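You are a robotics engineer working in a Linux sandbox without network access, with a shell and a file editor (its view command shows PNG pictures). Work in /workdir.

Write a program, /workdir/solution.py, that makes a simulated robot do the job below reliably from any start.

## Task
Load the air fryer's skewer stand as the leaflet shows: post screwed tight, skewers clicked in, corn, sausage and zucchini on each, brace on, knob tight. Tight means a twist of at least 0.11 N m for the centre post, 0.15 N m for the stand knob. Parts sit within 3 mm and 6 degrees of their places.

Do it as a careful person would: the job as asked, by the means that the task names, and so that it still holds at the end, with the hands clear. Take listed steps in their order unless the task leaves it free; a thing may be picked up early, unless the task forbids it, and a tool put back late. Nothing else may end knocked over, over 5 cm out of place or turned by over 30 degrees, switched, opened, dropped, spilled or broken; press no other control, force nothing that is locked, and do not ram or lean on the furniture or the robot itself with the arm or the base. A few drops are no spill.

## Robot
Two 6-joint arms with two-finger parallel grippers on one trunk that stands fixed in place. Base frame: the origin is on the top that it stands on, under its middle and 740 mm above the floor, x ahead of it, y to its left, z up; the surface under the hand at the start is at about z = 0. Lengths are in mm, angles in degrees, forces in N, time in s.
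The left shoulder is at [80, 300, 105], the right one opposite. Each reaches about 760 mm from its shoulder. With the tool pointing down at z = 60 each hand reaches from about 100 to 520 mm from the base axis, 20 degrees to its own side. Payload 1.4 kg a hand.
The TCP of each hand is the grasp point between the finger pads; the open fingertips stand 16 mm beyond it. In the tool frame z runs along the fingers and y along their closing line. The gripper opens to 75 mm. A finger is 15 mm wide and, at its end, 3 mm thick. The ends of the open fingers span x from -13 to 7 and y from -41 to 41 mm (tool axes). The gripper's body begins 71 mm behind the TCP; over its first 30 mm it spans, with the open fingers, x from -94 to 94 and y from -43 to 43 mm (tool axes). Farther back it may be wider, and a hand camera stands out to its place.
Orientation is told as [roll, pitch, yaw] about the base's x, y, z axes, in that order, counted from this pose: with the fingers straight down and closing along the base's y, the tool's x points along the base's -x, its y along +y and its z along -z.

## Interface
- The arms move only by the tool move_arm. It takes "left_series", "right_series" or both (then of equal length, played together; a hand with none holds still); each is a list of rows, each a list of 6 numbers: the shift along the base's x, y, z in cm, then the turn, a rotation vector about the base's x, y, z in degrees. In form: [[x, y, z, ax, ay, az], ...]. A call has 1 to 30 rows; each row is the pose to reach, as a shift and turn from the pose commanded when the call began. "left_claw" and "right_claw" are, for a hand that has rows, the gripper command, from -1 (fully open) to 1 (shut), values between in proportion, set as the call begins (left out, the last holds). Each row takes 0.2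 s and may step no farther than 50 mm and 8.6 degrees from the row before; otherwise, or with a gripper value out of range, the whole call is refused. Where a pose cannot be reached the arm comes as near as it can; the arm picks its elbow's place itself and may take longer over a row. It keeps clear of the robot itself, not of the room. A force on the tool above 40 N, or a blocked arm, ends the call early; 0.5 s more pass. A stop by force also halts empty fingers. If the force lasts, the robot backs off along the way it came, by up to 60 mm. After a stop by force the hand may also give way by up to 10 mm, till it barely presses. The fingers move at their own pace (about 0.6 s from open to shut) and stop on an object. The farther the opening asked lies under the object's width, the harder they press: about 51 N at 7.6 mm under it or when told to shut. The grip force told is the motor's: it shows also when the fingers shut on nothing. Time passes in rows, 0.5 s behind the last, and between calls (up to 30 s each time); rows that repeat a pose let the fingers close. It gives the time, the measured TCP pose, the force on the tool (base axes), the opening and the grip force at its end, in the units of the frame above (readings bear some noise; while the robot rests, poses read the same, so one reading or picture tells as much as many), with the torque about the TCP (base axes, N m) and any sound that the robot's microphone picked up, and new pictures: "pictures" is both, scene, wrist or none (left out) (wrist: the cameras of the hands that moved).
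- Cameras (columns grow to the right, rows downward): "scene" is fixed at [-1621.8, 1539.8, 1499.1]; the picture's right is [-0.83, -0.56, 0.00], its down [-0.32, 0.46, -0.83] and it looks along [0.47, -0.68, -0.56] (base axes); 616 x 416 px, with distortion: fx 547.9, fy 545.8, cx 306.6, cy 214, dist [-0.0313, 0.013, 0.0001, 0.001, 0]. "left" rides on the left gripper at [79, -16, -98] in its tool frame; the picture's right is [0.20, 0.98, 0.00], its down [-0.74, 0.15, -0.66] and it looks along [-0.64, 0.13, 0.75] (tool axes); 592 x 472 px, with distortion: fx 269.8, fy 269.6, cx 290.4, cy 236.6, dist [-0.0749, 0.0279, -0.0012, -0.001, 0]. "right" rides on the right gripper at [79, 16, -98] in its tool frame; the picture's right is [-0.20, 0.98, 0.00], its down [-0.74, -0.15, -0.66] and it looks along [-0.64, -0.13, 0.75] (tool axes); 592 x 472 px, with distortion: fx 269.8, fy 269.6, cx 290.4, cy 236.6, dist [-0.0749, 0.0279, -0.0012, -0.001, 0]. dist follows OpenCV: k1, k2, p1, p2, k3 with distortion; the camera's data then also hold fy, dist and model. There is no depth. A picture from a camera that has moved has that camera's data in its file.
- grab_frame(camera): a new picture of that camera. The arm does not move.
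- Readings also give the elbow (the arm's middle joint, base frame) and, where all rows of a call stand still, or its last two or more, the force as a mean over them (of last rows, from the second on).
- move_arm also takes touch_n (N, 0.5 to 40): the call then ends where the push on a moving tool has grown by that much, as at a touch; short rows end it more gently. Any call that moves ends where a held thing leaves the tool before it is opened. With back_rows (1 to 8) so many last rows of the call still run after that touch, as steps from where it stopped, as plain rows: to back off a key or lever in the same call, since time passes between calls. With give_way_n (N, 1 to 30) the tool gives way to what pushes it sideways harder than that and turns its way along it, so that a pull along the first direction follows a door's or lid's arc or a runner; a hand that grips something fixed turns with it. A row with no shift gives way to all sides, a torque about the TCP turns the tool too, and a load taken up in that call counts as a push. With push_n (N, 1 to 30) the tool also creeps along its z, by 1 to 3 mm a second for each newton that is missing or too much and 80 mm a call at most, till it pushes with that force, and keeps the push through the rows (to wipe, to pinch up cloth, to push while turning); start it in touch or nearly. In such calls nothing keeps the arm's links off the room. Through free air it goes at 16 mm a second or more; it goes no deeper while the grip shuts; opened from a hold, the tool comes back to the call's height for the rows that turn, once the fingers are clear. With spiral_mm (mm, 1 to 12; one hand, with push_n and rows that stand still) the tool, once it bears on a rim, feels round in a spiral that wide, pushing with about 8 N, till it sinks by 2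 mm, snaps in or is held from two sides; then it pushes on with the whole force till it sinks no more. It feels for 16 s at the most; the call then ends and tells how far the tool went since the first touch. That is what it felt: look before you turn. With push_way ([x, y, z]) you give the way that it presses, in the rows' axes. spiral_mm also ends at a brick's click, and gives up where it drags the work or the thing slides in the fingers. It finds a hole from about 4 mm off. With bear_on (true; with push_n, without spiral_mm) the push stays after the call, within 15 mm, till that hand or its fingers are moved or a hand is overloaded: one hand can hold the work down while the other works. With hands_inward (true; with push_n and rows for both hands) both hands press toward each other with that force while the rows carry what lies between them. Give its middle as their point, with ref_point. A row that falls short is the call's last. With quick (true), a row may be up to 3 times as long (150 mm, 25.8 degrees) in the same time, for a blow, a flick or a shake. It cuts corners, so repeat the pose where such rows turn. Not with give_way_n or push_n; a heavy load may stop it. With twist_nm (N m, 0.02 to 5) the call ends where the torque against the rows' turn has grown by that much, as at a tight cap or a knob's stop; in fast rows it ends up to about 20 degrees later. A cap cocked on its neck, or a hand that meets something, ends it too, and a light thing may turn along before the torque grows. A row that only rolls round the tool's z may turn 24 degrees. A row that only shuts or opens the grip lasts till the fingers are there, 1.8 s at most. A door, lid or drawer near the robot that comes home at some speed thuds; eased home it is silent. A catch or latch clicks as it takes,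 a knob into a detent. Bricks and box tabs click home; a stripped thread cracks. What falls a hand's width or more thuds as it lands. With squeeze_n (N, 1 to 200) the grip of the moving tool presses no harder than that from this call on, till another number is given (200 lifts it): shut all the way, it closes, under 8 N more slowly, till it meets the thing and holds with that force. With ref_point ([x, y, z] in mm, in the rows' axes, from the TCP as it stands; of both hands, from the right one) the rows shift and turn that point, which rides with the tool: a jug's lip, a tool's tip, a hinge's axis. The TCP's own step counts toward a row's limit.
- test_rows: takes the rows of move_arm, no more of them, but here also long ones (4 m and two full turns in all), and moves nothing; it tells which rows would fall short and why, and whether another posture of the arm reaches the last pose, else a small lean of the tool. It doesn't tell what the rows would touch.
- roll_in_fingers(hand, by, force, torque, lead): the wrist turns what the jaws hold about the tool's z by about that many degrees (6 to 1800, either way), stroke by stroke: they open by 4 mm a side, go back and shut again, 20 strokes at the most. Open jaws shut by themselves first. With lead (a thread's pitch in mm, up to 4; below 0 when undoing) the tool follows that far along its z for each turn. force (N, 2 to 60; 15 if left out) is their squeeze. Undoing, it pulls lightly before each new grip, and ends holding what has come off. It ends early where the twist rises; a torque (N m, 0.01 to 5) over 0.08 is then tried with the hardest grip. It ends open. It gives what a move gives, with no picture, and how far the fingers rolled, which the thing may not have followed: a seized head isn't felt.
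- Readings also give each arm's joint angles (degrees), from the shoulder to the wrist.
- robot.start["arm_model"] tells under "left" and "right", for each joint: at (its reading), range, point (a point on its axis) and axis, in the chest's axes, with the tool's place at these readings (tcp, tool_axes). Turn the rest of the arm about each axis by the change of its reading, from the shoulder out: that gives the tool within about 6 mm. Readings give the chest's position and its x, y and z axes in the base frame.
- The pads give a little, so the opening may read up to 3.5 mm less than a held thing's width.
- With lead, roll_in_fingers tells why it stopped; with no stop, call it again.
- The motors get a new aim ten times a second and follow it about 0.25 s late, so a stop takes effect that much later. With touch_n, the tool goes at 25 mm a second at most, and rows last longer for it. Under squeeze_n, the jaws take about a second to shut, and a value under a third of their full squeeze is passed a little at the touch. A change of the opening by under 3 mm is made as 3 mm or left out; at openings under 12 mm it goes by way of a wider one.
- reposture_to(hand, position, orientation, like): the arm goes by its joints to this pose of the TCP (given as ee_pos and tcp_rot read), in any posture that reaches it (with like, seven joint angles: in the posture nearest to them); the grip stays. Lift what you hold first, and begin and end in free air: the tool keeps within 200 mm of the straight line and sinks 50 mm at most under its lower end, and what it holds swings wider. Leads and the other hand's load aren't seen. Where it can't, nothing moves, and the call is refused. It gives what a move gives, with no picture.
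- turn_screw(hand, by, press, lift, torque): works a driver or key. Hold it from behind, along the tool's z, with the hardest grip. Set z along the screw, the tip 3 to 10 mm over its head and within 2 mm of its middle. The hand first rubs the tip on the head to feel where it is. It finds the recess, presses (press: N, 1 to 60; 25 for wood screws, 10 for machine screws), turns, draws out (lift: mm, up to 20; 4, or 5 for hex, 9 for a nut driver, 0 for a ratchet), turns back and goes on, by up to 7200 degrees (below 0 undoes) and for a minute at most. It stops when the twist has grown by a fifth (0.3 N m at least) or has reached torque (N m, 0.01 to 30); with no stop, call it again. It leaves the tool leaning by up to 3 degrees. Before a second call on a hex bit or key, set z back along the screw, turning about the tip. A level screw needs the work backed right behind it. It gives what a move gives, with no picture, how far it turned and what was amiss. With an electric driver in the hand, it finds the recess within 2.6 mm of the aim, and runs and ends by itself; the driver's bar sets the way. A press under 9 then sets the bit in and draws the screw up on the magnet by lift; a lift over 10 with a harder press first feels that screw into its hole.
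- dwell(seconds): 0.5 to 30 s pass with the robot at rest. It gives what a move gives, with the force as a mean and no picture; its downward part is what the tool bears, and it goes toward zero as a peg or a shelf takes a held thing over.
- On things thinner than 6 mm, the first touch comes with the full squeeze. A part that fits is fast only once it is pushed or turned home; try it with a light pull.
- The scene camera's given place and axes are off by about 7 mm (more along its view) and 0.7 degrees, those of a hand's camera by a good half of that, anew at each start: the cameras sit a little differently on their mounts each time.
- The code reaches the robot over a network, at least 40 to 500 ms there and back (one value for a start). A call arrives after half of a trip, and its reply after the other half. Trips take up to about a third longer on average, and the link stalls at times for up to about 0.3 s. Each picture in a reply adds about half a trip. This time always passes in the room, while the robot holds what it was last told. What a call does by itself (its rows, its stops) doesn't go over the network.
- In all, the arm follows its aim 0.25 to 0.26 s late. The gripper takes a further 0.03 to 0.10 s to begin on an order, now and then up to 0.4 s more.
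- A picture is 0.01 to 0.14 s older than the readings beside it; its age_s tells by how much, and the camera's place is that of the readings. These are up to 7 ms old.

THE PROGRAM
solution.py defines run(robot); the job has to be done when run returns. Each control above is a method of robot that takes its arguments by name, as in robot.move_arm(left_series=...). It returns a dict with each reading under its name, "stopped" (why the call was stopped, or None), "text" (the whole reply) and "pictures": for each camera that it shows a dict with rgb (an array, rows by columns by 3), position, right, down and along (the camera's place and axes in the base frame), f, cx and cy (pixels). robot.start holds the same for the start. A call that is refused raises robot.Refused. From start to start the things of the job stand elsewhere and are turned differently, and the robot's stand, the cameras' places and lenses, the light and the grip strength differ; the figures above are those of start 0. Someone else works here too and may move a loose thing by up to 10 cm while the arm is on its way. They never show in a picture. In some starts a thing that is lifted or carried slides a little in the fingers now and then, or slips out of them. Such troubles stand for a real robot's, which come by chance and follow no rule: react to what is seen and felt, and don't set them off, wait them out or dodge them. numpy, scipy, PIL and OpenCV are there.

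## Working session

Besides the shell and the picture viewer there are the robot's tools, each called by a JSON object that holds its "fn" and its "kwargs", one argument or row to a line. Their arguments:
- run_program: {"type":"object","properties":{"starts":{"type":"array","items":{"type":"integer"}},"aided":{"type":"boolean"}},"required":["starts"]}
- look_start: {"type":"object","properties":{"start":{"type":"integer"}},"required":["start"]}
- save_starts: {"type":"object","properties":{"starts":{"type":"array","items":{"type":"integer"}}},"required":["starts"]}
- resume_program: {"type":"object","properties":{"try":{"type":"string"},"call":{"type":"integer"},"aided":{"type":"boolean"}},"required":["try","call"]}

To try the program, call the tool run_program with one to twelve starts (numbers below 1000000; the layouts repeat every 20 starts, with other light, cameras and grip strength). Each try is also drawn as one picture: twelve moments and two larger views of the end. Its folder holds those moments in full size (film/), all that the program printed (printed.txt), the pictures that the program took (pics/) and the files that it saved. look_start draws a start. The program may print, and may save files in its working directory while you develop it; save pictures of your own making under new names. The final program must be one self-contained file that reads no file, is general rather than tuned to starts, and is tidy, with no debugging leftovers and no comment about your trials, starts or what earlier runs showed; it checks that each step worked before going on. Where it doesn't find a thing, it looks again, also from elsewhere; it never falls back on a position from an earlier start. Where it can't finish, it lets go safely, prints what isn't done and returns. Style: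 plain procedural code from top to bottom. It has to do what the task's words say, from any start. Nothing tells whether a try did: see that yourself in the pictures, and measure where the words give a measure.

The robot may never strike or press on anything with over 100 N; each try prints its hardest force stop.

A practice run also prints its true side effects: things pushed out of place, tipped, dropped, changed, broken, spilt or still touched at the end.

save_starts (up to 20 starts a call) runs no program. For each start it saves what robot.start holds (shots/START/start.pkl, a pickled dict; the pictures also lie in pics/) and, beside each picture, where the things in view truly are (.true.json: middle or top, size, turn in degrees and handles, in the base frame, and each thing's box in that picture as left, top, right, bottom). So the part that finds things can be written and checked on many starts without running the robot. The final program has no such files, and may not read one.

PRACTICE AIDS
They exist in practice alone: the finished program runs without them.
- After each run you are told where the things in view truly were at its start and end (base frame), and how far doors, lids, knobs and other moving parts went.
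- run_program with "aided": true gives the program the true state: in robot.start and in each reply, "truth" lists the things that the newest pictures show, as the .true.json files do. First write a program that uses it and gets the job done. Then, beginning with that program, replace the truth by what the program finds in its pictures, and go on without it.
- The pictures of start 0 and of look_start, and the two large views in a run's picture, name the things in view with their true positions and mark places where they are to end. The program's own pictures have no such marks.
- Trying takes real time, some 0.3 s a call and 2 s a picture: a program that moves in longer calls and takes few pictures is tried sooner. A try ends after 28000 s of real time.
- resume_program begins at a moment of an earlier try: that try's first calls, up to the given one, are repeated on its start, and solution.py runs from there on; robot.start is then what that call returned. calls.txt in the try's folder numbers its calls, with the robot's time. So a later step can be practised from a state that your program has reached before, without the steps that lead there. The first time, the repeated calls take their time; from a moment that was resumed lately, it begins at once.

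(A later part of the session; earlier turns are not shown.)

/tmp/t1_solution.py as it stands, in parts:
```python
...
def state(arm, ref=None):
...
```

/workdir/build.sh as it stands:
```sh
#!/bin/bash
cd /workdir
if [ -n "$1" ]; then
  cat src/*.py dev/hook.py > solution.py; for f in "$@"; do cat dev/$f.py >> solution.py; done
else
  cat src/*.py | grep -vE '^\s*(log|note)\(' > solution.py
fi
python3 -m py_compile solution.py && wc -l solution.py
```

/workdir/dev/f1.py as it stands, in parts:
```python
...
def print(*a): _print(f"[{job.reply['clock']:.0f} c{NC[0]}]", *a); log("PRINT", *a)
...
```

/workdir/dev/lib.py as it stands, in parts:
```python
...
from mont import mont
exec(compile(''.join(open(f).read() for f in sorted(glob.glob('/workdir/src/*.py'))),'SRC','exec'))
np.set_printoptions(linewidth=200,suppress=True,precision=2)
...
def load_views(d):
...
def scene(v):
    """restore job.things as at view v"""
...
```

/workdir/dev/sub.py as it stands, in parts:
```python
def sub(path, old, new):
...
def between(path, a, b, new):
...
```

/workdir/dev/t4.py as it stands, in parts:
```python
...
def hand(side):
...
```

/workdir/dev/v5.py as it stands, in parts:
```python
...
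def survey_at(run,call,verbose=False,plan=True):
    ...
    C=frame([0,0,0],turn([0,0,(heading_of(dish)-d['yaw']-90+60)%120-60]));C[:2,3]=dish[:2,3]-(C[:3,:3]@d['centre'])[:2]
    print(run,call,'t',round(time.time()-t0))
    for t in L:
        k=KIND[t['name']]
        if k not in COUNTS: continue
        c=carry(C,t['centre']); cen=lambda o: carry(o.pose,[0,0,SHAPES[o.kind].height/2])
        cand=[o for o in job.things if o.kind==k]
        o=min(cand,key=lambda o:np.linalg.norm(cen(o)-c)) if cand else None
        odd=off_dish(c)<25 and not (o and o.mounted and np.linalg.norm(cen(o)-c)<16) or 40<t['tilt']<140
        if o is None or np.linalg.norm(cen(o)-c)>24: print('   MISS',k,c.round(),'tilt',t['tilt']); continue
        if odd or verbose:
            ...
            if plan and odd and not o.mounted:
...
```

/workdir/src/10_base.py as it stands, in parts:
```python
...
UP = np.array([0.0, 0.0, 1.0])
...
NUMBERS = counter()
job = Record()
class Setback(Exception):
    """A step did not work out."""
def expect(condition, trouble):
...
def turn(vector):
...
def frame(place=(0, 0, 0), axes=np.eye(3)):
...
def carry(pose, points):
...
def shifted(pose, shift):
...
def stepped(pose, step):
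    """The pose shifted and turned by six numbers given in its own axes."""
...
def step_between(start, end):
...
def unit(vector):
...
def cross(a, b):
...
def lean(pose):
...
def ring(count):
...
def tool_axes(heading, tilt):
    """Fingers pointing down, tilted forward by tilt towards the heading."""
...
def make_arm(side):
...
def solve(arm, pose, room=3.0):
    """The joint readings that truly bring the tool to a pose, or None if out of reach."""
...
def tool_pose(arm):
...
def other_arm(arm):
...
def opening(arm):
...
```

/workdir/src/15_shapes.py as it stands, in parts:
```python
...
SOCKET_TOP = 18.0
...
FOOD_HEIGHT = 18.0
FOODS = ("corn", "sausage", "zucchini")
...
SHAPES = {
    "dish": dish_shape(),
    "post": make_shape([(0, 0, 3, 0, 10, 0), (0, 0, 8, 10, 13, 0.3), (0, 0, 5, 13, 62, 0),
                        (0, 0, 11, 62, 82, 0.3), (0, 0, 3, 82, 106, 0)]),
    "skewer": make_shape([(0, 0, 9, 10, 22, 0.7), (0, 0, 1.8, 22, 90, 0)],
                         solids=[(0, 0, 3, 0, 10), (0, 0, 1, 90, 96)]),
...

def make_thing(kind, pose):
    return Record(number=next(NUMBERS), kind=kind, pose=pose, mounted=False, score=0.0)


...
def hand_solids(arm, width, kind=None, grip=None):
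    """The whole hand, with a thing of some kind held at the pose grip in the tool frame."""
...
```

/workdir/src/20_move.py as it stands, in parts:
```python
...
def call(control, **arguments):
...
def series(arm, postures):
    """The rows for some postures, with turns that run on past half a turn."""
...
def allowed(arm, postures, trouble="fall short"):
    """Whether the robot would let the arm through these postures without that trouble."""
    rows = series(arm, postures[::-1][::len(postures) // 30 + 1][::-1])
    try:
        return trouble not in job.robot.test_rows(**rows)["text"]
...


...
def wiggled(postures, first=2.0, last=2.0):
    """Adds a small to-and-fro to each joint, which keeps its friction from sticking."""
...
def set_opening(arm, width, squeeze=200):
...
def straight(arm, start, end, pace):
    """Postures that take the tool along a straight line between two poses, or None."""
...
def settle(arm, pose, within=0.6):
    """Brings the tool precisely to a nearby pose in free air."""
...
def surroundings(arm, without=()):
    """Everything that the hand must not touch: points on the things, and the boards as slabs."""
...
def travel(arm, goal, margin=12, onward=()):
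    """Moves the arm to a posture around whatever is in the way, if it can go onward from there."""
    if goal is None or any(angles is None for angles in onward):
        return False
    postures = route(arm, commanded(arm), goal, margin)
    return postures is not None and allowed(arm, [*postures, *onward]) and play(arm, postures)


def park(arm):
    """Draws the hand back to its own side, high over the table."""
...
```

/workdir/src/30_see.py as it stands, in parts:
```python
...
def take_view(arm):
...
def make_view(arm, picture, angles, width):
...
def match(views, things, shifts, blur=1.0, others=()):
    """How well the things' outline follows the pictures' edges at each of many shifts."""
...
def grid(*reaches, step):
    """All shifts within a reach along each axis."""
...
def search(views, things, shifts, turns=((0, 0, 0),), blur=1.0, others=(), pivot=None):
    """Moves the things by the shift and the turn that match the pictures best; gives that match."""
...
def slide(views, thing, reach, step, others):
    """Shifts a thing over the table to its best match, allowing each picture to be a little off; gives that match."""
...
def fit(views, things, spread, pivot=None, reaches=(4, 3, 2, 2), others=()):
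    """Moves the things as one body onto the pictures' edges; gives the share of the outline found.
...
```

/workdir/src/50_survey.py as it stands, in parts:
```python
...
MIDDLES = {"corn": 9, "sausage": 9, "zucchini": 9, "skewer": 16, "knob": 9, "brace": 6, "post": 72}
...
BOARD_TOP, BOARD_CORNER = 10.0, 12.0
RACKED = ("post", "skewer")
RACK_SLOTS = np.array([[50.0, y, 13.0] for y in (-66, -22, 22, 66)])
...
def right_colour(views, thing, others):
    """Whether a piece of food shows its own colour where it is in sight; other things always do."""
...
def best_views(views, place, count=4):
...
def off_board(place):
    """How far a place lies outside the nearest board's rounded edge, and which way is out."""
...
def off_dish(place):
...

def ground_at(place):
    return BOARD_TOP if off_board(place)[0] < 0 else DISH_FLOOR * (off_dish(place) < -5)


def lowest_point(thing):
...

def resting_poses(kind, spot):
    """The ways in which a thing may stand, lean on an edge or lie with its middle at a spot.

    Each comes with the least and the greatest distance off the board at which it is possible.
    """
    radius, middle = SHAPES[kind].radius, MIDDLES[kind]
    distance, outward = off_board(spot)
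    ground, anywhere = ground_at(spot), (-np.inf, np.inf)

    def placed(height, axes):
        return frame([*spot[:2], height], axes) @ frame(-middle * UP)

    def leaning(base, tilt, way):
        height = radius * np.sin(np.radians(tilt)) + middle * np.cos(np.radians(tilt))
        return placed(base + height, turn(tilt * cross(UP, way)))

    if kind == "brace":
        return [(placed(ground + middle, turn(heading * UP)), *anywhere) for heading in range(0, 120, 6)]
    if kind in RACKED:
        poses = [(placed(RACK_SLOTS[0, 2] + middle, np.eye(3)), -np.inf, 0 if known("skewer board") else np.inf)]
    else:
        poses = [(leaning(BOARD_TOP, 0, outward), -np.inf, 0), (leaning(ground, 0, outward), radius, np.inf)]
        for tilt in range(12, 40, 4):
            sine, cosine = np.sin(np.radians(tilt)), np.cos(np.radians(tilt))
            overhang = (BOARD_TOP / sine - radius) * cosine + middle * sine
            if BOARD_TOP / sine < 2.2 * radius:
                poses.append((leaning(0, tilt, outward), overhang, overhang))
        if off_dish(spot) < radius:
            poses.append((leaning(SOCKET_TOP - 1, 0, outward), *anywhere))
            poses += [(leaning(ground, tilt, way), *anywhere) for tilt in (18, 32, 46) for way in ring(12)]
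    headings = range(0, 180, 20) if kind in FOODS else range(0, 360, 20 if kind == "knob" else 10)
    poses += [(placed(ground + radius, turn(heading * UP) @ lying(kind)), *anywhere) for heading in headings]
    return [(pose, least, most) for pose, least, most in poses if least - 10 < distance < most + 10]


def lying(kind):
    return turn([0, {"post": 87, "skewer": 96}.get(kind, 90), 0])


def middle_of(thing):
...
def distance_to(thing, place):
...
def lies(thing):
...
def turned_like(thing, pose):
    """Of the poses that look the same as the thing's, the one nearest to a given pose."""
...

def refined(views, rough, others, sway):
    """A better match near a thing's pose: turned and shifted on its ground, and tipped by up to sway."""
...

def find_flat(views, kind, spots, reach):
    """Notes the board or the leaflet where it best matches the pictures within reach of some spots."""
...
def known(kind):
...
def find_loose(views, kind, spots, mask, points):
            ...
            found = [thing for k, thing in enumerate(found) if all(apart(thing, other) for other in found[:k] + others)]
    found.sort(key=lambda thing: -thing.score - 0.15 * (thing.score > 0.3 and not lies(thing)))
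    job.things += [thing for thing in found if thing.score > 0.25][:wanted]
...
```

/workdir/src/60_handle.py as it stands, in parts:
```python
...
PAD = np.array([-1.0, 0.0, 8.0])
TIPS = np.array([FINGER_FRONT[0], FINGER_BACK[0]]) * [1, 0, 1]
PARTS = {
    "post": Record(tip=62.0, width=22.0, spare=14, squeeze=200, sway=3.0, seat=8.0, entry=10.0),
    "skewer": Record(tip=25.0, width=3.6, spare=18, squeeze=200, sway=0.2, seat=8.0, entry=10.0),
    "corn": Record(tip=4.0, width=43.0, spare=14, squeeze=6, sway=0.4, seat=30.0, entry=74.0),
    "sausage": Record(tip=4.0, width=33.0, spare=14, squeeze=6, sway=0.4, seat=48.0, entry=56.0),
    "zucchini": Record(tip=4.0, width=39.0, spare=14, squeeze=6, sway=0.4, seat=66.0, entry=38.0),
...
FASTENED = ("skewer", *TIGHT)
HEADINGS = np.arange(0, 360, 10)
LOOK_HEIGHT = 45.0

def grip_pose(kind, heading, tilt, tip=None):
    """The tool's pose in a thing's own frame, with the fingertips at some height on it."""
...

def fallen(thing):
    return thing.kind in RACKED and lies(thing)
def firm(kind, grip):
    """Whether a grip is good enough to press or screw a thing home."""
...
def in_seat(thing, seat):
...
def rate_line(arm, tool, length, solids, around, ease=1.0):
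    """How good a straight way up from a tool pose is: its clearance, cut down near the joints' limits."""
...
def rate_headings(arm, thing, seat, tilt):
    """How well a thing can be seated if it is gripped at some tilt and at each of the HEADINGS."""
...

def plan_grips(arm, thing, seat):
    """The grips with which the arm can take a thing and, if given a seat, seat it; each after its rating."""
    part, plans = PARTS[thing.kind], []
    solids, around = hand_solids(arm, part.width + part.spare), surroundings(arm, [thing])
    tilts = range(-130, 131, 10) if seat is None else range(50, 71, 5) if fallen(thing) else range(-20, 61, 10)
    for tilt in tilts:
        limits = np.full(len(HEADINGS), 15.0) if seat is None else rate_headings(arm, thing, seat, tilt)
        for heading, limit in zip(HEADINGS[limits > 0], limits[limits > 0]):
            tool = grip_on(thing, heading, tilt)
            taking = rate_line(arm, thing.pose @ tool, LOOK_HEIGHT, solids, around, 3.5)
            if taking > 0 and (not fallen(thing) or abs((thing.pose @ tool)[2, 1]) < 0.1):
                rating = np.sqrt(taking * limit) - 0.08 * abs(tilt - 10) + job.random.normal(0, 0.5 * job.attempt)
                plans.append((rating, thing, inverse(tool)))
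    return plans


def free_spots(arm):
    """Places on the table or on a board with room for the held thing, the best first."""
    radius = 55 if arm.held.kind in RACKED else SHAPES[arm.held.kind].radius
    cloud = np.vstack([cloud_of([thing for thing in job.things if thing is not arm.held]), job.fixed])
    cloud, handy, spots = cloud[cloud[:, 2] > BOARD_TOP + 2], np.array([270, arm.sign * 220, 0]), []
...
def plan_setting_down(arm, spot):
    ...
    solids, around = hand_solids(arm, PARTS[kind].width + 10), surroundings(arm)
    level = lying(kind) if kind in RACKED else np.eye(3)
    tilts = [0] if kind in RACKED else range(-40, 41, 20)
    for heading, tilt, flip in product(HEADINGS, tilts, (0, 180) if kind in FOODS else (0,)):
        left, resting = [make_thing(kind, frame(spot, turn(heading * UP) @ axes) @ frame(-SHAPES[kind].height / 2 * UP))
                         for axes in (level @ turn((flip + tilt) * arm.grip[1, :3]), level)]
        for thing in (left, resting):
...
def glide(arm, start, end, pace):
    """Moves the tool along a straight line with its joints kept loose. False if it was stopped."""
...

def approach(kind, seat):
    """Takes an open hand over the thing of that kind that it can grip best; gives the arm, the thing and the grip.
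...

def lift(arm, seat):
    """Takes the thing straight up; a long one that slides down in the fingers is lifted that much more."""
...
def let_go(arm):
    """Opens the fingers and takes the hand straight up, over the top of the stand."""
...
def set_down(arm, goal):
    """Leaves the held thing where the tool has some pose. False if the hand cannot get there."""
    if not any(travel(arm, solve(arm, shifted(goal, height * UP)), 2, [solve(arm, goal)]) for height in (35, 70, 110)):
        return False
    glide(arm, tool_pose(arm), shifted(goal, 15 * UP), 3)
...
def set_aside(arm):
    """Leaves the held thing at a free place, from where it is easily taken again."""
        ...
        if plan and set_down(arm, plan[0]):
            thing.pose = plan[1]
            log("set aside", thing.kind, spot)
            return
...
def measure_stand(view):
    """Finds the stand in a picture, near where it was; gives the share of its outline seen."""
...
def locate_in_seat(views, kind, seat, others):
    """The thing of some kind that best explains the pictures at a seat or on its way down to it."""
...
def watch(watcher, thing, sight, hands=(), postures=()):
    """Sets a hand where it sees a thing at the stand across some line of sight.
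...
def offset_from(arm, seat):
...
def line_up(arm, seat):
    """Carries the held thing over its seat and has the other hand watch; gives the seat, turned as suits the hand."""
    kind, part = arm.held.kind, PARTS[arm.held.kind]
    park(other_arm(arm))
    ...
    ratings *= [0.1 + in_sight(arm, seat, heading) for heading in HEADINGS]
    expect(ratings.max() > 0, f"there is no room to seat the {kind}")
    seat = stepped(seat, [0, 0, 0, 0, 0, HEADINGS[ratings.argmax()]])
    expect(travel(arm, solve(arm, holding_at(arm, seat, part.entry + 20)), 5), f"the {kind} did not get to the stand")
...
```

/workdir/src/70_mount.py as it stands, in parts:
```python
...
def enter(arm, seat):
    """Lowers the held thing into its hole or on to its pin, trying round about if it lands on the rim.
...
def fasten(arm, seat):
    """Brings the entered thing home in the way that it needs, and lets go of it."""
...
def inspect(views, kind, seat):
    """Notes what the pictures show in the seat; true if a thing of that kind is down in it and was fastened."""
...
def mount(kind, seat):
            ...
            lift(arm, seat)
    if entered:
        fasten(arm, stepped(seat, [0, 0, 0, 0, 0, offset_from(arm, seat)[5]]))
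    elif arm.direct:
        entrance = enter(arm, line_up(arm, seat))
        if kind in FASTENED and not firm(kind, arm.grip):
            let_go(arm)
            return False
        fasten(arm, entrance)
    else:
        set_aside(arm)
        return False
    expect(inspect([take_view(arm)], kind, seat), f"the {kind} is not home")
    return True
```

View /tmp/m.png

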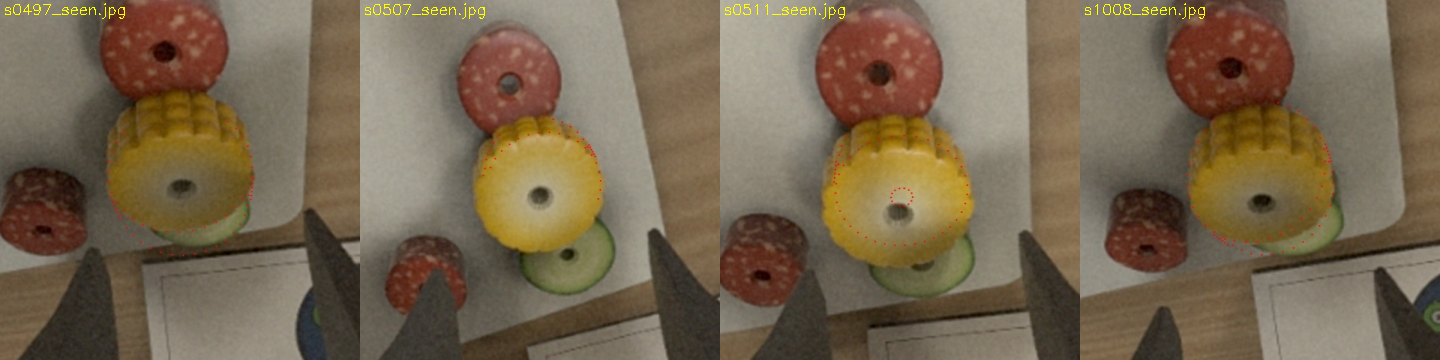

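```bash
cd /workdir && rm -rf src_029 && cp -r src src_029 && cat dev/sub.py && python3 - <<'EOF'
exec(open('dev/sub.py').read())
S='src/50_survey.py'
between(S,'def resting_poses(','def lying(kind)','''def resting_poses(kind, spot):
    """The ways in which a thing may rest with its middle at a spot: standing, perched on something, or lying.

    Each is its manner, its pose, and the least and the greatest distance off the board at which it is possible.
    """
    radius, middle = SHAPES[kind].radius, MIDDLES[kind]
    distance, outward = off_board(spot)
    ground, anywhere = ground_at(spot), (-np.inf, np.inf)

    def placed(height, axes):
        return frame([*spot[:2], height], axes) @ frame(-middle * UP)

    def leaning(base, tilt, way):
        height = radius * np.sin(np.radians(tilt)) + middle * np.cos(np.radians(tilt))
        return placed(base + height, turn(tilt * cross(UP, way)))

    if kind == "brace":
        return [("standing", placed(ground + middle, turn(heading * UP)), *anywhere) for heading in range(0, 120, 6)]
    if kind in RACKED:
        standing = [(placed(RACK_SLOTS[0, 2] + middle, np.eye(3)), -np.inf, 0 if known("skewer board") else np.inf)]
        perched = []
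    else:
        standing = [(leaning(BOARD_TOP, 0, outward), -np.inf, 0), (leaning(ground, 0, outward), radius, np.inf)]
        for tilt in range(12, 40, 4):
            sine, cosine = np.sin(np.radians(tilt)), np.cos(np.radians(tilt))
            overhang = (BOARD_TOP / sine - radius) * cosine + middle * sine
            if BOARD_TOP / sine < 2.2 * radius:
                standing.append((leaning(0, tilt, outward), overhang, overhang))
        perched = [leaning(SOCKET_TOP - 1 if off_dish(spot) < radius else ground + FOOD_HEIGHT, 0, outward)]
        perched += [leaning(ground, tilt, way) for tilt in (18, 32, 46) for way in ring(12)]
    headings = range(0, 180, 20) if kind in FOODS else range(0, 360, 20 if kind == "knob" else 10)
    return ([("standing", pose, least, most) for pose, least, most in standing if least - 10 < distance < most + 10]
            + [("perched", pose, *anywhere) for pose in perched]
            + [("lying", placed(ground + radius, turn(heading * UP) @ lying(kind)), *anywhere) for heading in headings])


''')
between(S,'def refined(','def find_flat(','''def doubt(thing):
    """What is taken off the match of a thing that rests in an unusual manner."""
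    in_dish = off_dish(thing.pose[:3, 3]) < SHAPES[thing.kind].radius
    return {"standing": 0, "perched": 0 if in_dish else 0.06, "lying": 0.06}[thing.manner]


def refined(views, rough, others, sway):
    """A better match near a thing's pose: turned and shifted on its ground, and tipped by up to sway."""
    thing, turns = make_thing(rough.kind, rough.pose, rough.manner), grid(sway, sway, 8 * (sway == 0), step=4)
    search(views, [thing], grid(4, 4, 0.7 * sway, step=2), turns, 1.5, others, frame(middle_of(thing)[:3, 3]))
    spread = np.array([3, 3, 0.01, 0.01, 0.01, 3]) + sway / np.array([np.inf, np.inf, 4, 3, 3, np.inf])
    fit(views, [thing], spread, frame(middle_of(thing)[:3, 3]), others=others)
    thing.pose = turned_like(thing, rough.pose)
    thing.score = slide(views, thing, 4, 1, others) - doubt(thing)
    return thing


def try_poses(views, kind, spot, reach, step, others, like=None):
    """Things of a kind in all resting poses, or those like one thing's, each at its best within reach of a spot."""
    trials = [make_thing(kind, frame(spot))]
    for manner, pose, least, most in resting_poses(kind, spot):
        if like is None or manner == like.manner and np.trace(pose[:3, :3].T @ like.pose[:3, :3]) > 2.4:
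            thing = make_thing(kind, pose, manner)
            thing.score = slide(views, thing, reach, step, others) - doubt(thing)
            distance = off_board(middle_of(thing)[:3, 3])[0]
            thing.score -= 0.005 * max(0, least - distance - 1, distance - most - 1) ** 1.5
            trials.append(thing)
    return sorted(trials, key=lambda thing: -thing.score)


def locate(views, kind, spot, reach, others):
    """The thing of some kind that best explains the pictures within reach of a spot."""
    views, others = best_views(views, spot), [other for other in others if distance_to(other, spot) < 150]
    rough, finalists = try_poses(views, kind, spot, reach, 3, others), []
    for first in {thing.manner: thing for thing in rough[::-1]}.values():
        if first.score > rough[0].score - 0.12:
            thing = try_poses(views, kind, middle_of(first)[:3, 3], 5, 1, others, first)[0]
            if kind == "brace" or thing.manner != "standing" or off_dish(spot) < SHAPES[kind].radius:
                level = refined(views, thing, others, 0)
                tipped = refined(views, level, others, 12)
                sunk = ground_at(lowest_point(tipped)) - lowest_point(tipped)[2]
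                thing = tipped if tipped.score > level.score + 0.03 and sunk < 4 else level
            finalists.append(thing)
    best = max(finalists, key=lambda thing: thing.score)
    best.score *= right_colour(views, best, others)
    return best


''')
sub('src/15_shapes.py','''def make_thing(kind, pose):
    return Record(number=next(NUMBERS), kind=kind, pose=pose, mounted=False, score=0.0)''','''def make_thing(kind, pose, manner="standing"):
    return Record(number=next(NUMBERS), kind=kind, pose=pose, manner=manner, mounted=False, score=0.0)''')
sub(S,'''(thing.score > 0.3 and not lies(thing)))''','''(thing.score > 0.3 and thing.manner == "standing"))''')
EOF
cat dev/v4.py
```

```text
def sub(path, old, new):
    path=path if path.startswith('/') else '/workdir/'+path
    s=open(path).read(); assert s.count(old)==1,(path,old,s.count(old))
    open(path,'w').write(s.replace(old,new))
def between(path, a, b, new):
    path=path if path.startswith('/') else '/workdir/'+path
    s=open(path).read(); i=s.index(a); j=s.index(b,i+1) if b else len(s)
    open(path,'w').write(s[:i]+new+s[j:])
exec(open('/workdir/dev/lib.py').read())
LOG=[]
def log(*a): LOG.append(a)
verbose='-v' in sys.argv
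for s in [int(a) for a in sys.argv[1:] if a!='-v']:
    V=load(RUNS[s]);T=truths(V);S=[v for v in V if v.tag=='scan'];t0=time.time();LOG.clear()
    job.plinths = [grid(40, 100, 0, step=20) + arm.points[0] * [1, 1, 0] for arm in job.arms]
    read_table(S);out=[];errs=[]
    for t in T:
        if t.kind not in COUNTS: continue
        c=t.centre-(turn([0,0,t.yaw])@[13,0,0] if t.kind=='brace' else 0)
        C=[(np.linalg.norm((carry(o.pose,[0,0,SHAPES[o.kind].height/2])-c)[:2]),o) for o in known(t.kind)]
        if not C or min(C,key=lambda x:x[0])[0]>24: out.append(f'MISS {t.kind} {t.centre.round()}');continue
        d,o=min(C,key=lambda x:x[0]);dz=(carry(o.pose,[0,0,SHAPES[o.kind].height/2])-c)[2];errs.append([d,dz])
        if abs(lean(o.pose)-t.tilt)>4 or abs(dz)>4: out.append(f'{t.kind} lean {lean(o.pose):.0f}/{t.tilt} dz {dz:.0f}')
    acc=[o for o in job.things if o.kind in COUNTS];rej=[a for a in LOG if not any(np.linalg.norm(a[3]-middle_of(o)[:3,3])<10 for o in known(a[1]))]
    print(s,round(time.time()-t0),'n',len(acc),'min',[(o.kind,round(float(o.score),2)) for o in sorted(acc,key=lambda o:o.score)[:3]],'rej',[(a[1],float(a[2]),a[4]) for a in sorted(rej,key=lambda a:-a[2])[:2]],np.abs(errs).max(0).round(1),out,flush=True)
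    if verbose:
        for a in LOG: print('  ',*a)
import resource;print('mem',resource.getrusage(resource.RUSAGE_SELF).ru_maxrss//1024)
```

```bash
cd /workdir && python3 - <<'EOF'
exec(open('dev/sub.py').read())
H='src/60_handle.py'
between(H,'def grip_pose(','def fallen(','''def grip_pose(heading, tilt, tip):
    """The tool's pose in a thing's own frame, with the fingertips at some height on it."""
    axes = tool_axes(heading, tilt)
    return frame((tip - ((TIPS - PAD) @ axes[2]).min()) * UP - axes @ PAD, axes)


def grip_on(thing, heading, tilt, higher=0):
    """The tool's pose in a thing's own frame; a lying rod is pinched high up, with the fingertips on the ground."""
    if not fallen(thing):
        return grip_pose(heading, tilt, PARTS[thing.kind].tip + higher)
    tool = thing.pose @ grip_pose(heading, tilt, PARTS["post"].tip)
    tips = carry(tool, TIPS)
    return inverse(thing.pose) @ shifted(tool, np.clip(ground_at(tips[0]) + 2 - tips[:, 2].min(), 0, 8.5) * UP)


''')
between(H,'def plan_grips(','def free_spots(','''def plan_grips(arm, thing, seat):
    """The grips with which the arm can take a thing and, if given a seat, seat it; each after its rating."""
    part, plans = PARTS[thing.kind], []
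    solids, around = hand_solids(arm, part.width + part.spare), surroundings(arm, [thing])
    if seat is not None:
        ways = product(range(50, 71, 5) if fallen(thing) else range(-20, 61, 10), [0])
    else:
        ways = product(range(-130, 131, 5), [0, 8] if thing.kind in (*FOODS, "knob") and not lies(thing) else [0])
    for tilt, higher in ways:
        limits = np.full(len(HEADINGS), 15.0) if seat is None else rate_headings(arm, thing, seat, tilt)
        for heading, limit in zip(HEADINGS[limits > 0], limits[limits > 0]):
            tool = grip_on(thing, heading, tilt, higher)
            taking = rate_line(arm, thing.pose @ tool, LOOK_HEIGHT, solids, around, 3.5)
            if taking > 0 and (not fallen(thing) or abs((thing.pose @ tool)[2, 1]) < 0.1):
                rating = np.sqrt(taking * limit) - 0.08 * abs(tilt - 10) - 0.25 * higher
                plans.append((rating + job.random.normal(0, 0.5 * job.attempt), thing, inverse(tool)))
    return plans


''')
sub(H,'''make_thing(kind, frame(spot, turn(heading * UP) @ axes) @ frame(-SHAPES[kind].height / 2 * UP))
                         for axes in (level @ turn((flip + tilt) * arm.grip[1, :3]), level)]''','''make_thing(kind, frame(spot, turn(heading * UP) @ axes) @ centred)
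                         for axes in (level @ turn((flip + tilt) * arm.grip[1, :3]), level)]''')
sub(H,'''    level = lying(kind) if kind in RACKED else np.eye(3)
''','''    level, centred = lying(kind) if kind in RACKED else np.eye(3), frame(-SHAPES[kind].height / 2 * UP)
''')
between(H,'def approach(','def lift(','''def descent(arm, goal, inward):
    """The outermost postures of the hand's way down to a pose, had that been some way nearer to the arm's foot."""
    goal = shifted(goal, inward * unit((arm.points[0] - goal[:3, 3]) * [1, 1, 0]))
    postures = straight(arm, shifted(goal, LOOK_HEIGHT * UP), goal, 12)
    return postures and wiggled(np.repeat(postures, 2, axis=0), 2.5, 2.5)


def next_up(kind, seat):
    """The things of a kind to choose from; one that is in the seat or has fallen goes before the others."""
    things = known(kind)
    expect(things, f"no {kind} is to be seen")
    strays = [thing for thing in things if thing.manner != "standing" or off_dish(thing.pose[:3, 3]) < 0]
    return [thing for thing in things if in_seat(thing, seat)] or strays or things


def approach(kind, seat):
    """Takes an open hand over the thing of that kind that it can grip best; gives the arm, the thing and the grip.

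    If no grip will do for the seat, it picks one with which the thing can be moved to a better place.
    """
    part, things = PARTS[kind], next_up(kind, seat)
    for inward, direct, arm in product((6, 0), (True, False), job.arms[::-1] if kind in FOODS else job.arms):
        park(other_arm(arm))
        plans = [plan for thing in things if direct or fallen(thing) or kind not in RACKED
                 for plan in plan_grips(arm, thing, seat if direct else None)]
        set_opening(arm, part.width + part.spare)
        for rating, thing, grip in sorted(plans, key=lambda plan: -plan[0])[:300]:
            goal = thing.pose @ inverse(grip)
            if travel(arm, solve(arm, shifted(goal, LOOK_HEIGHT * UP)), 4, descent(arm, goal, inward)):
                log("plan", arm.side, kind, direct, inward, round(rating, 1), "tilt", round(180 - lean(grip)), "of", len(plans))
                arm.direct = direct
                return arm, thing, grip
    raise Setback(f"no hand can get to the {kind}")


def look_closely(arm, thing, seat):
    """Finds the thing under the hand afresh; tells how many times the usual error it lies off its noted pose."""
    view, noted = take_view(arm), make_thing(thing.kind, thing.pose, thing.manner)
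    others, planned = [other for other in job.things if other is not thing], thing.pose
    if in_seat(thing, seat):
        expect(measure_stand(view) > 0.4, "the stand is not where it was")
        seen = locate_in_seat([view], thing.kind, seat, others)
    else:
        seen = locate([view], thing.kind, middle_of(thing)[:3, 3], 15, others)
        noted.score = slide([view], noted, 15, 1, others) * right_colour([view], noted, others)
        seen = noted if noted.score > seen.score - 0.05 else seen
    sway = 3 if lean(seen.pose) > 1 else 0.4
    share = fit([view], [seen], [3, 3, 1, sway, sway, 3], middle_of(seen), others=others)
    note("seen", view, [seen], share, seen.score, seen is noted)
    expect(share > 0.3 and seen.score > 0.25, f"the {thing.kind} is not where it was")
    thing.pose, thing.manner = turned_like(seen, planned), seen.manner
    change = step_between(planned, thing.pose)
    return max(np.linalg.norm(change[:3]) / 10, np.linalg.norm(change[3:]) / 6)


def hover(kind, seat):
    """Brings an open hand over a thing that it has seen there and can get down to; gives the arm, thing and goal."""
    for leeway in (1, 1, 2.5):
        arm, thing, grip = approach(kind, seat)
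        error = look_closely(arm, thing, seat)
        goal = thing.pose @ inverse(grip)
        if error < leeway and descent(arm, goal, 0) and allowed(arm, descent(arm, goal, 0)):
            return arm, thing, goal
    raise Setback(f"no grip on the {kind} holds up to a close look")


def take_hold(kind, seat):
    """Grips a thing of that kind where it is; gives the arm."""
    part = PARTS[kind]
    arm, thing, goal = hover(kind, seat)
    expect(glide(arm, tool_pose(arm), goal, 5), f"the hand was stopped beside the {kind}")
    settle(arm, goal, 1.5)
    expect(np.linalg.norm(tool_pose(arm)[:3, 3] - goal[:3, 3]) < 6, f"the hand does not get down beside the {kind}")
    if fallen(thing) and kind == "skewer":
        glide(arm, goal, shifted(goal, -6 * UP), 1)
    set_opening(arm, 0, part.squeeze)
    call("dwell", seconds=0.5)
    log("gripped", step_between(goal, tool_pose(arm)), state(arm))
    if abs(opening(arm) - part.width + 0.8) > 1.3 + 0.07 * part.width:
        set_opening(arm, part.width + part.spare)
        raise Setback(f"the fingers missed the {kind}")
    arm.held, arm.source = thing, tool_pose(arm)
    arm.grip, arm.sway = inverse(arm.source) @ thing.pose, 3.0 if lean(thing.pose) > 3 else part.sway
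    return arm


''')
sub(H,'''            thing.pose = plan[1]
''','''            thing.pose, thing.manner = plan[1], "lying" if thing.kind in RACKED else "standing"
''')
sub(H,'''    """Carries the held thing over its seat and has the other hand watch; gives the seat, turned as suits the hand."""
''','''    """Carries the held thing over its seat and has the other hand watch.

    Gives the seat, turned as suits the hand, or None if there is no room for the hand with this grip.
    """
''')
sub(H,'''    expect(ratings.max() > 0, f"there is no room to seat the {kind}")
''','''    if ratings.max() <= 0:
        return None
''')
M='src/70_mount.py'
between(M,'''    if entered:
        fasten(arm, stepped''','''    expect(inspect([take_view(arm)]''','''    if entered:
        seated = stepped(seat, [0, 0, 0, 0, 0, offset_from(arm, seat)[5]])
    else:
        turned = line_up(arm, seat) if arm.direct else None
        if turned is None:
            set_aside(arm)
            return False
        seated = enter(arm, turned)
        if kind in FASTENED and not firm(kind, arm.grip):
            let_go(arm)
            return False
    fasten(arm, seated)
''')
V='src/20_move.py'
sub(V,'''    rows = series(arm, postures[::-1][::len(postures) // 30 + 1][::-1])
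''','''    rows = series(arm, postures[:-10][::len(postures) // 20 + 1] + postures[-10:])
''')
sub(V,'''    if goal is None or any(angles is None for angles in onward):
        return False
''','''    if goal is None or onward is None:
        return False
''')
sub(H,'''    if not any(travel(arm, solve(arm, shifted(goal, height * UP)), 2, [solve(arm, goal)]) for height in (35, 70, 110)):
''','''    if not any(travel(arm, solve(arm, shifted(goal, height * UP)), 2, descent(arm, goal, 0)) for height in (35, 70, 110)):
''')
EOF
grep -n "grip_pose\|onward" src/*.py; ./build.sh f1; python3 dev/names.py
cat > dev/q5.py <<'EOF'
# re-run look_closely on all recorded 'seen' views of some runs
exec(open('/workdir/dev/lib.py').read())
import re
OUT=[]
def note(name,view,things,*a): OUT.append((things[0],a))
def log(*a): pass
for run in sys.argv[1:]:
    D=load_views(f'/workdir/runs/{run}'); views=D['views']; job.robot=Record(start=D['start']);job.reply=D['start']
    job.arms=job.left,job.right=make_arm('left'),make_arm('right')
    for l in open(f'/workdir/runs/{run}/log.txt'):
        m=re.match(r'\[\d+ c(\d+)\] seen (\w+) ([\d.]+) ([\d.]+) .*?\[(.*?)\] lean ([\d.]+) .*true \[(.*?)\] z (\S+) tilt (\d+)',l)
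        if not m: continue
        r=[r for r in views if r['call']==int(m[1])][0]; arm=getattr(job,r['side']); arm.offset,arm.base,arm.mount=r['offset'],r['base'],r['mount']
        v=make_view(arm,r['pic'],r['angles'],r['width']); v.rec=r; scene(v); take_view=lambda a:v
        old=np.array(m[5].split(),float); t=min(known(m[2]),key=lambda t:np.linalg.norm(t.pose[:3,3]-old))
        t.manner='lying' if lies(t) else 'standing'; l0=lean(t.pose); t0=time.time()
        try: e=look_closely(arm,t,frame([0,0,900]))
        except Setback: e=-1
        s,a=OUT[-1]
        if np.linalg.norm(s.pose[:3,3]-old)>2 or abs(lean(s.pose)-int(m[9]))>4 or e>1 or e<0 or s.manner!='standing':
            print(run,m[1],m[2],'old',m[3],m[4],old,m[6],'| new',np.round(a,2),s.manner,s.pose[:3,3],round(lean(s.pose)),'noted',round(l0),'err',round(e,1),'| true',m[7],'z',m[8],'tilt',m[9],'t',round(time.time()-t0,1),flush=True)
EOF
(python3 dev/q5.py 029_start128 029_start130 029_start138 029_start125 > /tmp/a.txt 2>&1 & python3 dev/q5.py 029_start129 029_start131 029_start132 029_start133 > /tmp/b.txt 2>&1; wait); cat /tmp/a.txt /tmp/b.txt
```

```text
src/20_move.py:181:def travel(arm, goal, margin=12, onward=()):
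src/20_move.py:182:    """Moves the arm to a posture around whatever is in the way, if it can go onward from there."""
src/20_move.py:183:    if goal is None or onward is None:
src/20_move.py:186:    return postures is not None and allowed(arm, [*postures, *onward]) and play(arm, postures)
src/60_handle.py:22:def grip_pose(heading, tilt, tip):
src/60_handle.py:31:        return grip_pose(heading, tilt, PARTS[thing.kind].tip + higher)
src/60_handle.py:32:    tool = thing.pose @ grip_pose(heading, tilt, PARTS["post"].tip)
2122 solution.py
unused ['jtorque', 'restore', 'truth_things']
029_start128 497 corn old 0.46 0.27 [ 345.74 -198.8    42.05] 100.9 | new [0.54 0.39 0.  ] perched [ 351.43 -199.67   28.22] 0 noted 0 err 1.8 | true  345. -198.   37. z 28.0 tilt 0 t 0.6
029_start128 507 corn old 0.37 0.42 [ 355.89 -195.98   10.27] 0.1 | new [0.68 0.52 0.  ] perched [ 349.61 -197.11   27.78] 0 noted 101 err 16.8 | true  345. -198.   37. z 28.0 tilt 0 t 0.5
029_start128 511 corn old 0.46 0.24 [ 357.51 -197.67   10.55] 0.0 | new [0.63 0.45 0.  ] perched [ 350.65 -197.84   28.36] 0 noted 0 err 1.9 | true  345. -198.   37. z 28.0 tilt 0 t 0.9
029_start128 583 corn old 0.55 0.31 [ 340.58 -198.8    39.59] 101.6 | new [0.68 0.44 0.  ] perched [ 350.07 -197.55   28.2 ] 0 noted 0 err 1.9 | true  345. -199.   37. z 28.0 tilt 0 t 0.6
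029_start128 593 corn old 0.36 0.4 [ 355.88 -195.33   10.24] 0.1 | new [0.68 0.5  0.  ] perched [ 349.14 -197.08   27.81] 0 noted 102 err 16.9 | true  345. -199.   37. z 28.0 tilt 0 t 0.5
029_start128 597 corn old 0.48 0.25 [ 345.67 -197.25   41.32] 94.0 | new [0.65 0.43 0.  ] perched [ 350.65 -197.99   28.42] 0 noted 0 err 1.9 | true  345. -199.   37. z 28.0 tilt 0 t 0.5
029_start128 677 corn old 0.43 0.23 [ 355.45 -200.12    9.93] 0.1 | new [0.65 0.43 0.  ] perched [ 350.4  -197.68   28.16] 0 noted 0 err 1.9 | true  346. -199.   37. z 28.0 tilt 0 t 0.9
029_start128 765 corn old 0.45 0.3 [ 342.43 -198.4    39.99] 107.7 | new [0.54 0.35 0.  ] perched [ 350.73 -197.88   28.58] 0 noted 0 err 1.9 | true  345. -199.   37. z 28.0 tilt 0 t 0.7
029_start128 775 corn old 0.52 0.3 [ 344.48 -196.65   35.39] 93.8 | new [0.7  0.48 0.  ] perched [ 349.73 -197.57   28.  ] 0 noted 108 err 18.0 | true  345. -199.   37. z 28.0 tilt 0 t 0.8
029_start128 785 corn old 0.48 0.39 [ 358.02 -196.44    9.99] 0.1 | new [0.7  0.49 0.  ] perched [ 350.08 -197.3    27.62] 0 noted 94 err 15.6 | true  345. -199.   37. z 28.0 tilt 0 t 0.6
029_start128 877 corn old 0.55 0.38 [ 340.75 -197.38   43.69] 111.7 | new [0.55 0.38 0.  ] lying [ 340.75 -197.38   43.69] 112 noted 0 err 18.6 | true  345. -200.   37. z 28.0 tilt 0 t 1.0
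029_start128 887 corn old 0.55 0.36 [ 344.68 -196.47   34.8 ] 101.3 | new [0.76 0.5  0.  ] perched [ 349.39 -197.43   27.79] 0 noted 112 err 18.6 | true  345. -200.   37. z 28.0 tilt 0 t 1.0
029_start128 897 corn old 0.34 0.23 [ 355.7  -211.21   10.25] 0.0 | new [0.65 0.46 0.  ] perched [ 348.13 -199.45   28.66] 0 noted 101 err 16.9 | true  345. -200.   37. z 28.0 tilt 0 t 1.3
029_start128 988 corn old 0.38 0.28 [ 339.43 -198.07   39.67] 103.5 | new [0.64 0.47 0.  ] perched [ 349.56 -198.17   28.18] 0 noted 0 err 2.1 | true  348. -198.   37. z 28.0 tilt 0 t 0.6
029_start128 998 corn old 0.44 0.35 [ 343.94 -196.69   36.84] 104.5 | new [0.72 0.49 0.  ] perched [ 349.05 -197.46   27.98] 0 noted 103 err 17.2 | true  348. -198.   37. z 28.0 tilt 0 t 0.6
029_start128 1008 corn old 0.41 0.26 [ 341.49 -197.64   40.91] 109.6 | new [0.65 0.41 0.  ] perched [ 350.31 -198.19   28.37] 0 noted 105 err 17.4 | true  348. -198.   37. z 28.0 tilt 0 t 0.7
029_start128 1027 corn old 0.64 0.61 [ 155.45 -138.53   -0.44] 0.0 | new [0.64 0.62 1.  ] standing [ 155.4  -138.53   -0.4 ] 0 noted 0 err 1.5 | true  155. -137.    9. z 0.0 tilt 0 t 0.6
029_start130 551 sausage old 0.52 0.45 [ 165.69 -335.03    4.67] 15.3 | new [0.54 0.43 1.  ] standing [ 163.4  -337.94   -0.08] 0 noted 0 err 0.2 | true  158. -334.    9. z 0.0 tilt 0 t 0.9
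029_start130 616 sausage old 0.57 0.47 [ 163.31 -336.84    0.04] 0.1 | new [0.57 0.47 0.  ] standing [ 163.31 -336.84    0.04] 0 noted 15 err 2.6 | true  158. -334.    9. z 0.0 tilt 0 t 0.5
029_start130 654 sausage old 0.61 0.43 [ 165.43 -334.09    4.46] 16.1 | new [0.57 0.39 1.  ] standing [ 163.1  -337.27    0.15] 0 noted 0 err 0.0 | true  158. -334.    9. z 0.0 tilt 0 t 0.6
029_start130 824 zucchini old 0.38 0.58 [ 209.31 -210.05   11.54] 0.1 | new [0.56 0.58 1.  ] standing [ 211.46 -209.99   10.95] 0 noted 0 err 0.5 | true  206. -207.   19. z 10.0 tilt 0 t 0.3
029_start138 785 sausage old 0.6 0.31 [ 141.99 -334.44    4.67] 16.0 | new [0.54 0.3  1.  ] standing [ 139.32 -337.73    0.12] 0 noted 0 err 0.2 | true  147. -335.    9. z 0.0 tilt 0 t 0.7
029_start138 826 sausage old 0.62 0.41 [ 138.7  -337.42   -0.04] 0.1 | new [0.51 0.38 1.  ] standing [ 141.77 -334.23    4.36] 17 noted 16 err 0.1 | true  147. -335.    9. z 0.0 tilt 0 t 0.6
029_start129 823 knob old 0.43 0.35 [276.86  23.28 106.81] 0.3 | new [0. 0. 0.] standing [276.5   18.74 896.03] 0 noted 0 err -1 | true 276.  24. 117. z 108.0 tilt 0 t 0.8
029_start132 734 zucchini old 0.52 0.51 [420.05 -95.05  10.86] 34.4 | new [0.56 0.51 1.  ] standing [421.04 -94.57   9.11] 27 noted 28 err 0.3 | true 416. -90.  17. z -2.0 tilt 28 t 0.7
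029_start132 738 zucchini old 0.4 0.52 [418.28 -94.44   9.44] 31.8 | new [0.52 0.53 1.  ] standing [417.86 -94.58  10.45] 34 noted 34 err 0.2 | true 416. -90.  17. z -2.0 tilt 28 t 0.4
```

```bash
cd /workdir && (python3 dev/v4.py 2 3 4 5 6 7 8 9 > /tmp/a.txt 2>&1 & (python3 dev/v4.py 10 12 14 16 18 ; sed -i 's/odd=off_dish(c)<25/odd=t["foot_top_z"][0]>20 and not (o and o.mounted) or off_dish(c)<25/' dev/v5.py; python3 dev/v5.py 029_start128:423 029_start128:577 029_start128:759) > /tmp/b.txt 2>&1; wait); cat /tmp/a.txt /tmp/b.txt
```

```text
2 58 n 15 min [('post', 0.37), ('knob', 0.47), ('skewer', 0.52)] rej [('post', 0.1899999976158142, 87), ('knob', 0.15000000596046448, 90)] [3.6 1.8] ['knob lean 18/33 dz -2']
3 71 n 15 min [('post', 0.44), ('skewer', 0.46), ('skewer', 0.47)] rej [('skewer', 0.30000001192092896, 86), ('brace', 0.1599999964237213, 0)] [4.5 0. ] []
4 63 n 15 min [('post', 0.35), ('skewer', 0.47), ('skewer', 0.48)] rej [('skewer', 0.3799999952316284, 96), ('post', 0.17000000178813934, 0)] [5.8 0.3] []
5 60 n 15 min [('post', 0.39), ('sausage', 0.5), ('skewer', 0.5)] rej [('brace', 0.15000000596046448, 0), ('post', 0.15000000596046448, 87)] [7.6 3.2] []
6 71 n 15 min [('post', 0.37), ('skewer', 0.45), ('sausage', 0.48)] rej [('skewer', 0.29, 96), ('post', 0.20000000298023224, 19)] [9.7 0.7] []
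7 70 n 15 min [('post', 0.42), ('skewer', 0.55), ('skewer', 0.55)] rej [('post', 0.14000000059604645, 87), ('post', 0.12999999523162842, 0)] [3.5 0.3] []
8 77 n 15 min [('post', 0.37), ('skewer', 0.52), ('skewer', 0.54)] rej [('post', 0.15000000596046448, 0), ('brace', 0.14000000059604645, 0)] [4.2 0. ] []
9 55 n 15 min [('post', 0.37), ('skewer', 0.48), ('skewer', 0.5)] rej [('skewer', 0.27000001072883606, 96), ('skewer', 0.24, 96)] [8.  0.7] []
mem 399
10 50 n 15 min [('skewer', 0.39), ('skewer', 0.4), ('post', 0.45)] rej [('skewer', 0.2, 0), ('post', 0.15000000596046448, 0)] [5.8 0. ] []
12 63 n 15 min [('post', 0.38), ('skewer', 0.43), ('skewer', 0.44)] rej [('skewer', 0.31, 96), ('skewer', 0.28, 0)] [5.5 5. ] ['corn lean 0/14 dz -5']
14 60 n 15 min [('post', 0.33), ('skewer', 0.46), ('skewer', 0.5)] rej [('skewer', 0.33000001311302185, 96), ('post', 0.14000000059604645, 0)] [6.8 0. ] []
16 60 n 15 min [('post', 0.34), ('skewer', 0.48), ('sausage', 0.53)] rej [('skewer', 0.3400000035762787, 96), ('skewer', 0.28, 0)] [2.9 0.7] []
18 64 n 15 min [('skewer', 0.39), ('post', 0.44), ('skewer', 0.48)] rej [('brace', 0.3499999940395355, 0), ('skewer', 0.2, 0)] [4.8 0.6] []
mem 399
029_start128 423 t 50
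   corn score 0.55 at [ 345. -198.   37.] err [ 3.8  0.4 -0. ] lean 0 / 0 | l direct 16 (9.9, 40) | l stage 87 (11.5, 40) | r direct 131 (14.6, 10) | r stage 737 (14.6, 10) 
029_start128 577 t 50
   corn score 0.58 at [ 345. -199.   37.] err [4.7 1.9 0. ] lean 0 / 0 | l direct 16 (7.5, 40) | l stage 89 (11.3, 40) | r direct 157 (14.8, 10) | r stage 739 (14.9, 10) 
029_start128 759 t 23
   corn score 0.55 at [ 345. -199.   37.] err [ 4.8  1.9 -0. ] lean 0 / 0 | l direct 16 (7.6, 40) | l stage 89 (11.5, 40) | r direct 157 (14.7, 10) | r stage 739 (14.9, 10) 
```

```bash
cd /workdir && sed -i "s#glob.glob('/workdir/src/\*.py')#glob.glob('/workdir/'+os.environ.get('SRC','src')+'/*.py')#" dev/lib.py && (SRC=src_029 python3 dev/v4.py 2 12 > /tmp/a.txt 2>&1 & python3 dev/v4.py 2 12 -v | grep -E "knob|corn" > /tmp/b.txt; wait); cat /tmp/a.txt /tmp/b.txt
```

```text
2 58 n 15 min [('post', 0.37), ('knob', 0.45), ('skewer', 0.52)] rej [('post', 0.19, 87), ('knob', 0.15, 0)] [3.6 0.6] []
12 52 n 15 min [('post', 0.38), ('skewer', 0.43), ('skewer', 0.44)] rej [('skewer', 0.31, 96), ('skewer', 0.28, 0)] [5.5 5. ] ['corn lean 0/14 dz -5']
mem 387
2 70 n 15 min [('post', 0.37), ('knob', 0.47), ('skewer', 0.52)] rej [('post', 0.1899999976158142, 87), ('knob', 0.15000000596046448, 90)] [3.6 1.8] ['knob lean 18/33 dz -2']
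   found corn 0.72 [ 347. -470.    9.] 0
   found corn 0.77 [ 249. -248.   19.] 0
   found corn 0.74 [ 317. -394.   19.] 0
   found knob 0.47 [421.33  55.09  13.19] 18
   found knob 0.12 [100.75 293.26  15.58] 32
   found knob 0.15 [117.25 321.53  15.  ] 90
   found knob 0.08 [130.   272.01  15.58] 32
   found knob 0.06 [ 99.29 252.47  15.58] 32
   found knob 0.14 [ 214. -423.   19.] 0
12 59 n 15 min [('post', 0.38), ('skewer', 0.43), ('skewer', 0.44)] rej [('skewer', 0.31, 96), ('skewer', 0.28, 0)] [5.5 5. ] ['corn lean 0/14 dz -5']
   found corn 0.66 [ 427. -353.    9.] 0
   found corn 0.78 [ 258. -141.   19.] 0
   found corn 0.76 [ 294. -290.   19.] 0
   found knob 0.79 [286. 213.  19.] 0
```

```bash
cd /workdir && python3 - <<'EOF'
exec(open('dev/sub.py').read())
sub('src/50_survey.py','''            if kind == "brace" or thing.manner != "standing" or off_dish(spot) < SHAPES[kind].radius:
''','''            if kind == "brace" or lean(thing.pose) > 3 or thing.manner == "perched" or in_dish(thing):
''')
sub('src/50_survey.py','''    in_dish = off_dish(thing.pose[:3, 3]) < SHAPES[thing.kind].radius
    return {"standing": 0, "perched": 0 if in_dish else 0.06, "lying": 0.06}[thing.manner]
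''','''    return {"standing": 0, "perched": 0 if in_dish(thing) else 0.06, "lying": 0.06}[thing.manner]
''')
sub('src/50_survey.py','''def ground_at(place):''','''def in_dish(thing):
    return off_dish(middle_of(thing)[:3, 3]) < SHAPES[thing.kind].radius


def ground_at(place):''')
EOF
(python3 dev/v4.py 2 3 4 5 6 7 8 9  > /tmp/a.txt 2>&1 & python3 dev/v4.py 11 12 13 15 17 18 19 > /tmp/b.txt 2>&1; wait); cat /tmp/a.txt /tmp/b.txt | sed -E 's/rej \[.*\)\] //'
```

```text
2 63 n 15 min [('post', 0.37), ('knob', 0.47), ('skewer', 0.52)] [3.6 1.8] ['knob lean 18/33 dz -2']
3 67 n 15 min [('post', 0.44), ('skewer', 0.46), ('skewer', 0.47)] [4.5 0. ] []
4 60 n 15 min [('post', 0.35), ('skewer', 0.47), ('skewer', 0.48)] [6.3 0.3] []
5 62 n 15 min [('post', 0.39), ('sausage', 0.5), ('skewer', 0.5)] [7.6 3.2] []
6 66 n 15 min [('post', 0.37), ('skewer', 0.45), ('sausage', 0.48)] [9.7 0.7] []
7 58 n 15 min [('post', 0.42), ('skewer', 0.55), ('skewer', 0.55)] [3.5 0.3] []
8 65 n 15 min [('post', 0.37), ('skewer', 0.52), ('skewer', 0.54)] [4.2 0. ] []
9 51 n 15 min [('post', 0.37), ('skewer', 0.48), ('skewer', 0.5)] [8.  0.7] []
mem 397
11 71 n 15 min [('post', 0.44), ('skewer', 0.5), ('skewer', 0.51)] [5.9 0.3] []
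12 64 n 15 min [('post', 0.38), ('skewer', 0.43), ('skewer', 0.44)] [5.5 5. ] ['corn lean 0/14 dz -5']
13 63 n 15 min [('post', 0.35), ('sausage', 0.43), ('skewer', 0.45)] [6.8 0.7] ['sausage lean 20/25 dz -1']
15 85 n 15 min [('post', 0.42), ('skewer', 0.51), ('skewer', 0.54)] [18.6  2.1] []
17 53 n 15 min [('post', 0.4), ('skewer', 0.47), ('skewer', 0.49)] [7. 0.] []
18 67 n 15 min [('skewer', 0.39), ('post', 0.44), ('skewer', 0.48)] [4.8 0.6] []
19 65 n 15 min [('post', 0.42), ('skewer', 0.5), ('skewer', 0.53)] [9.8 1.3] []
mem 394
```

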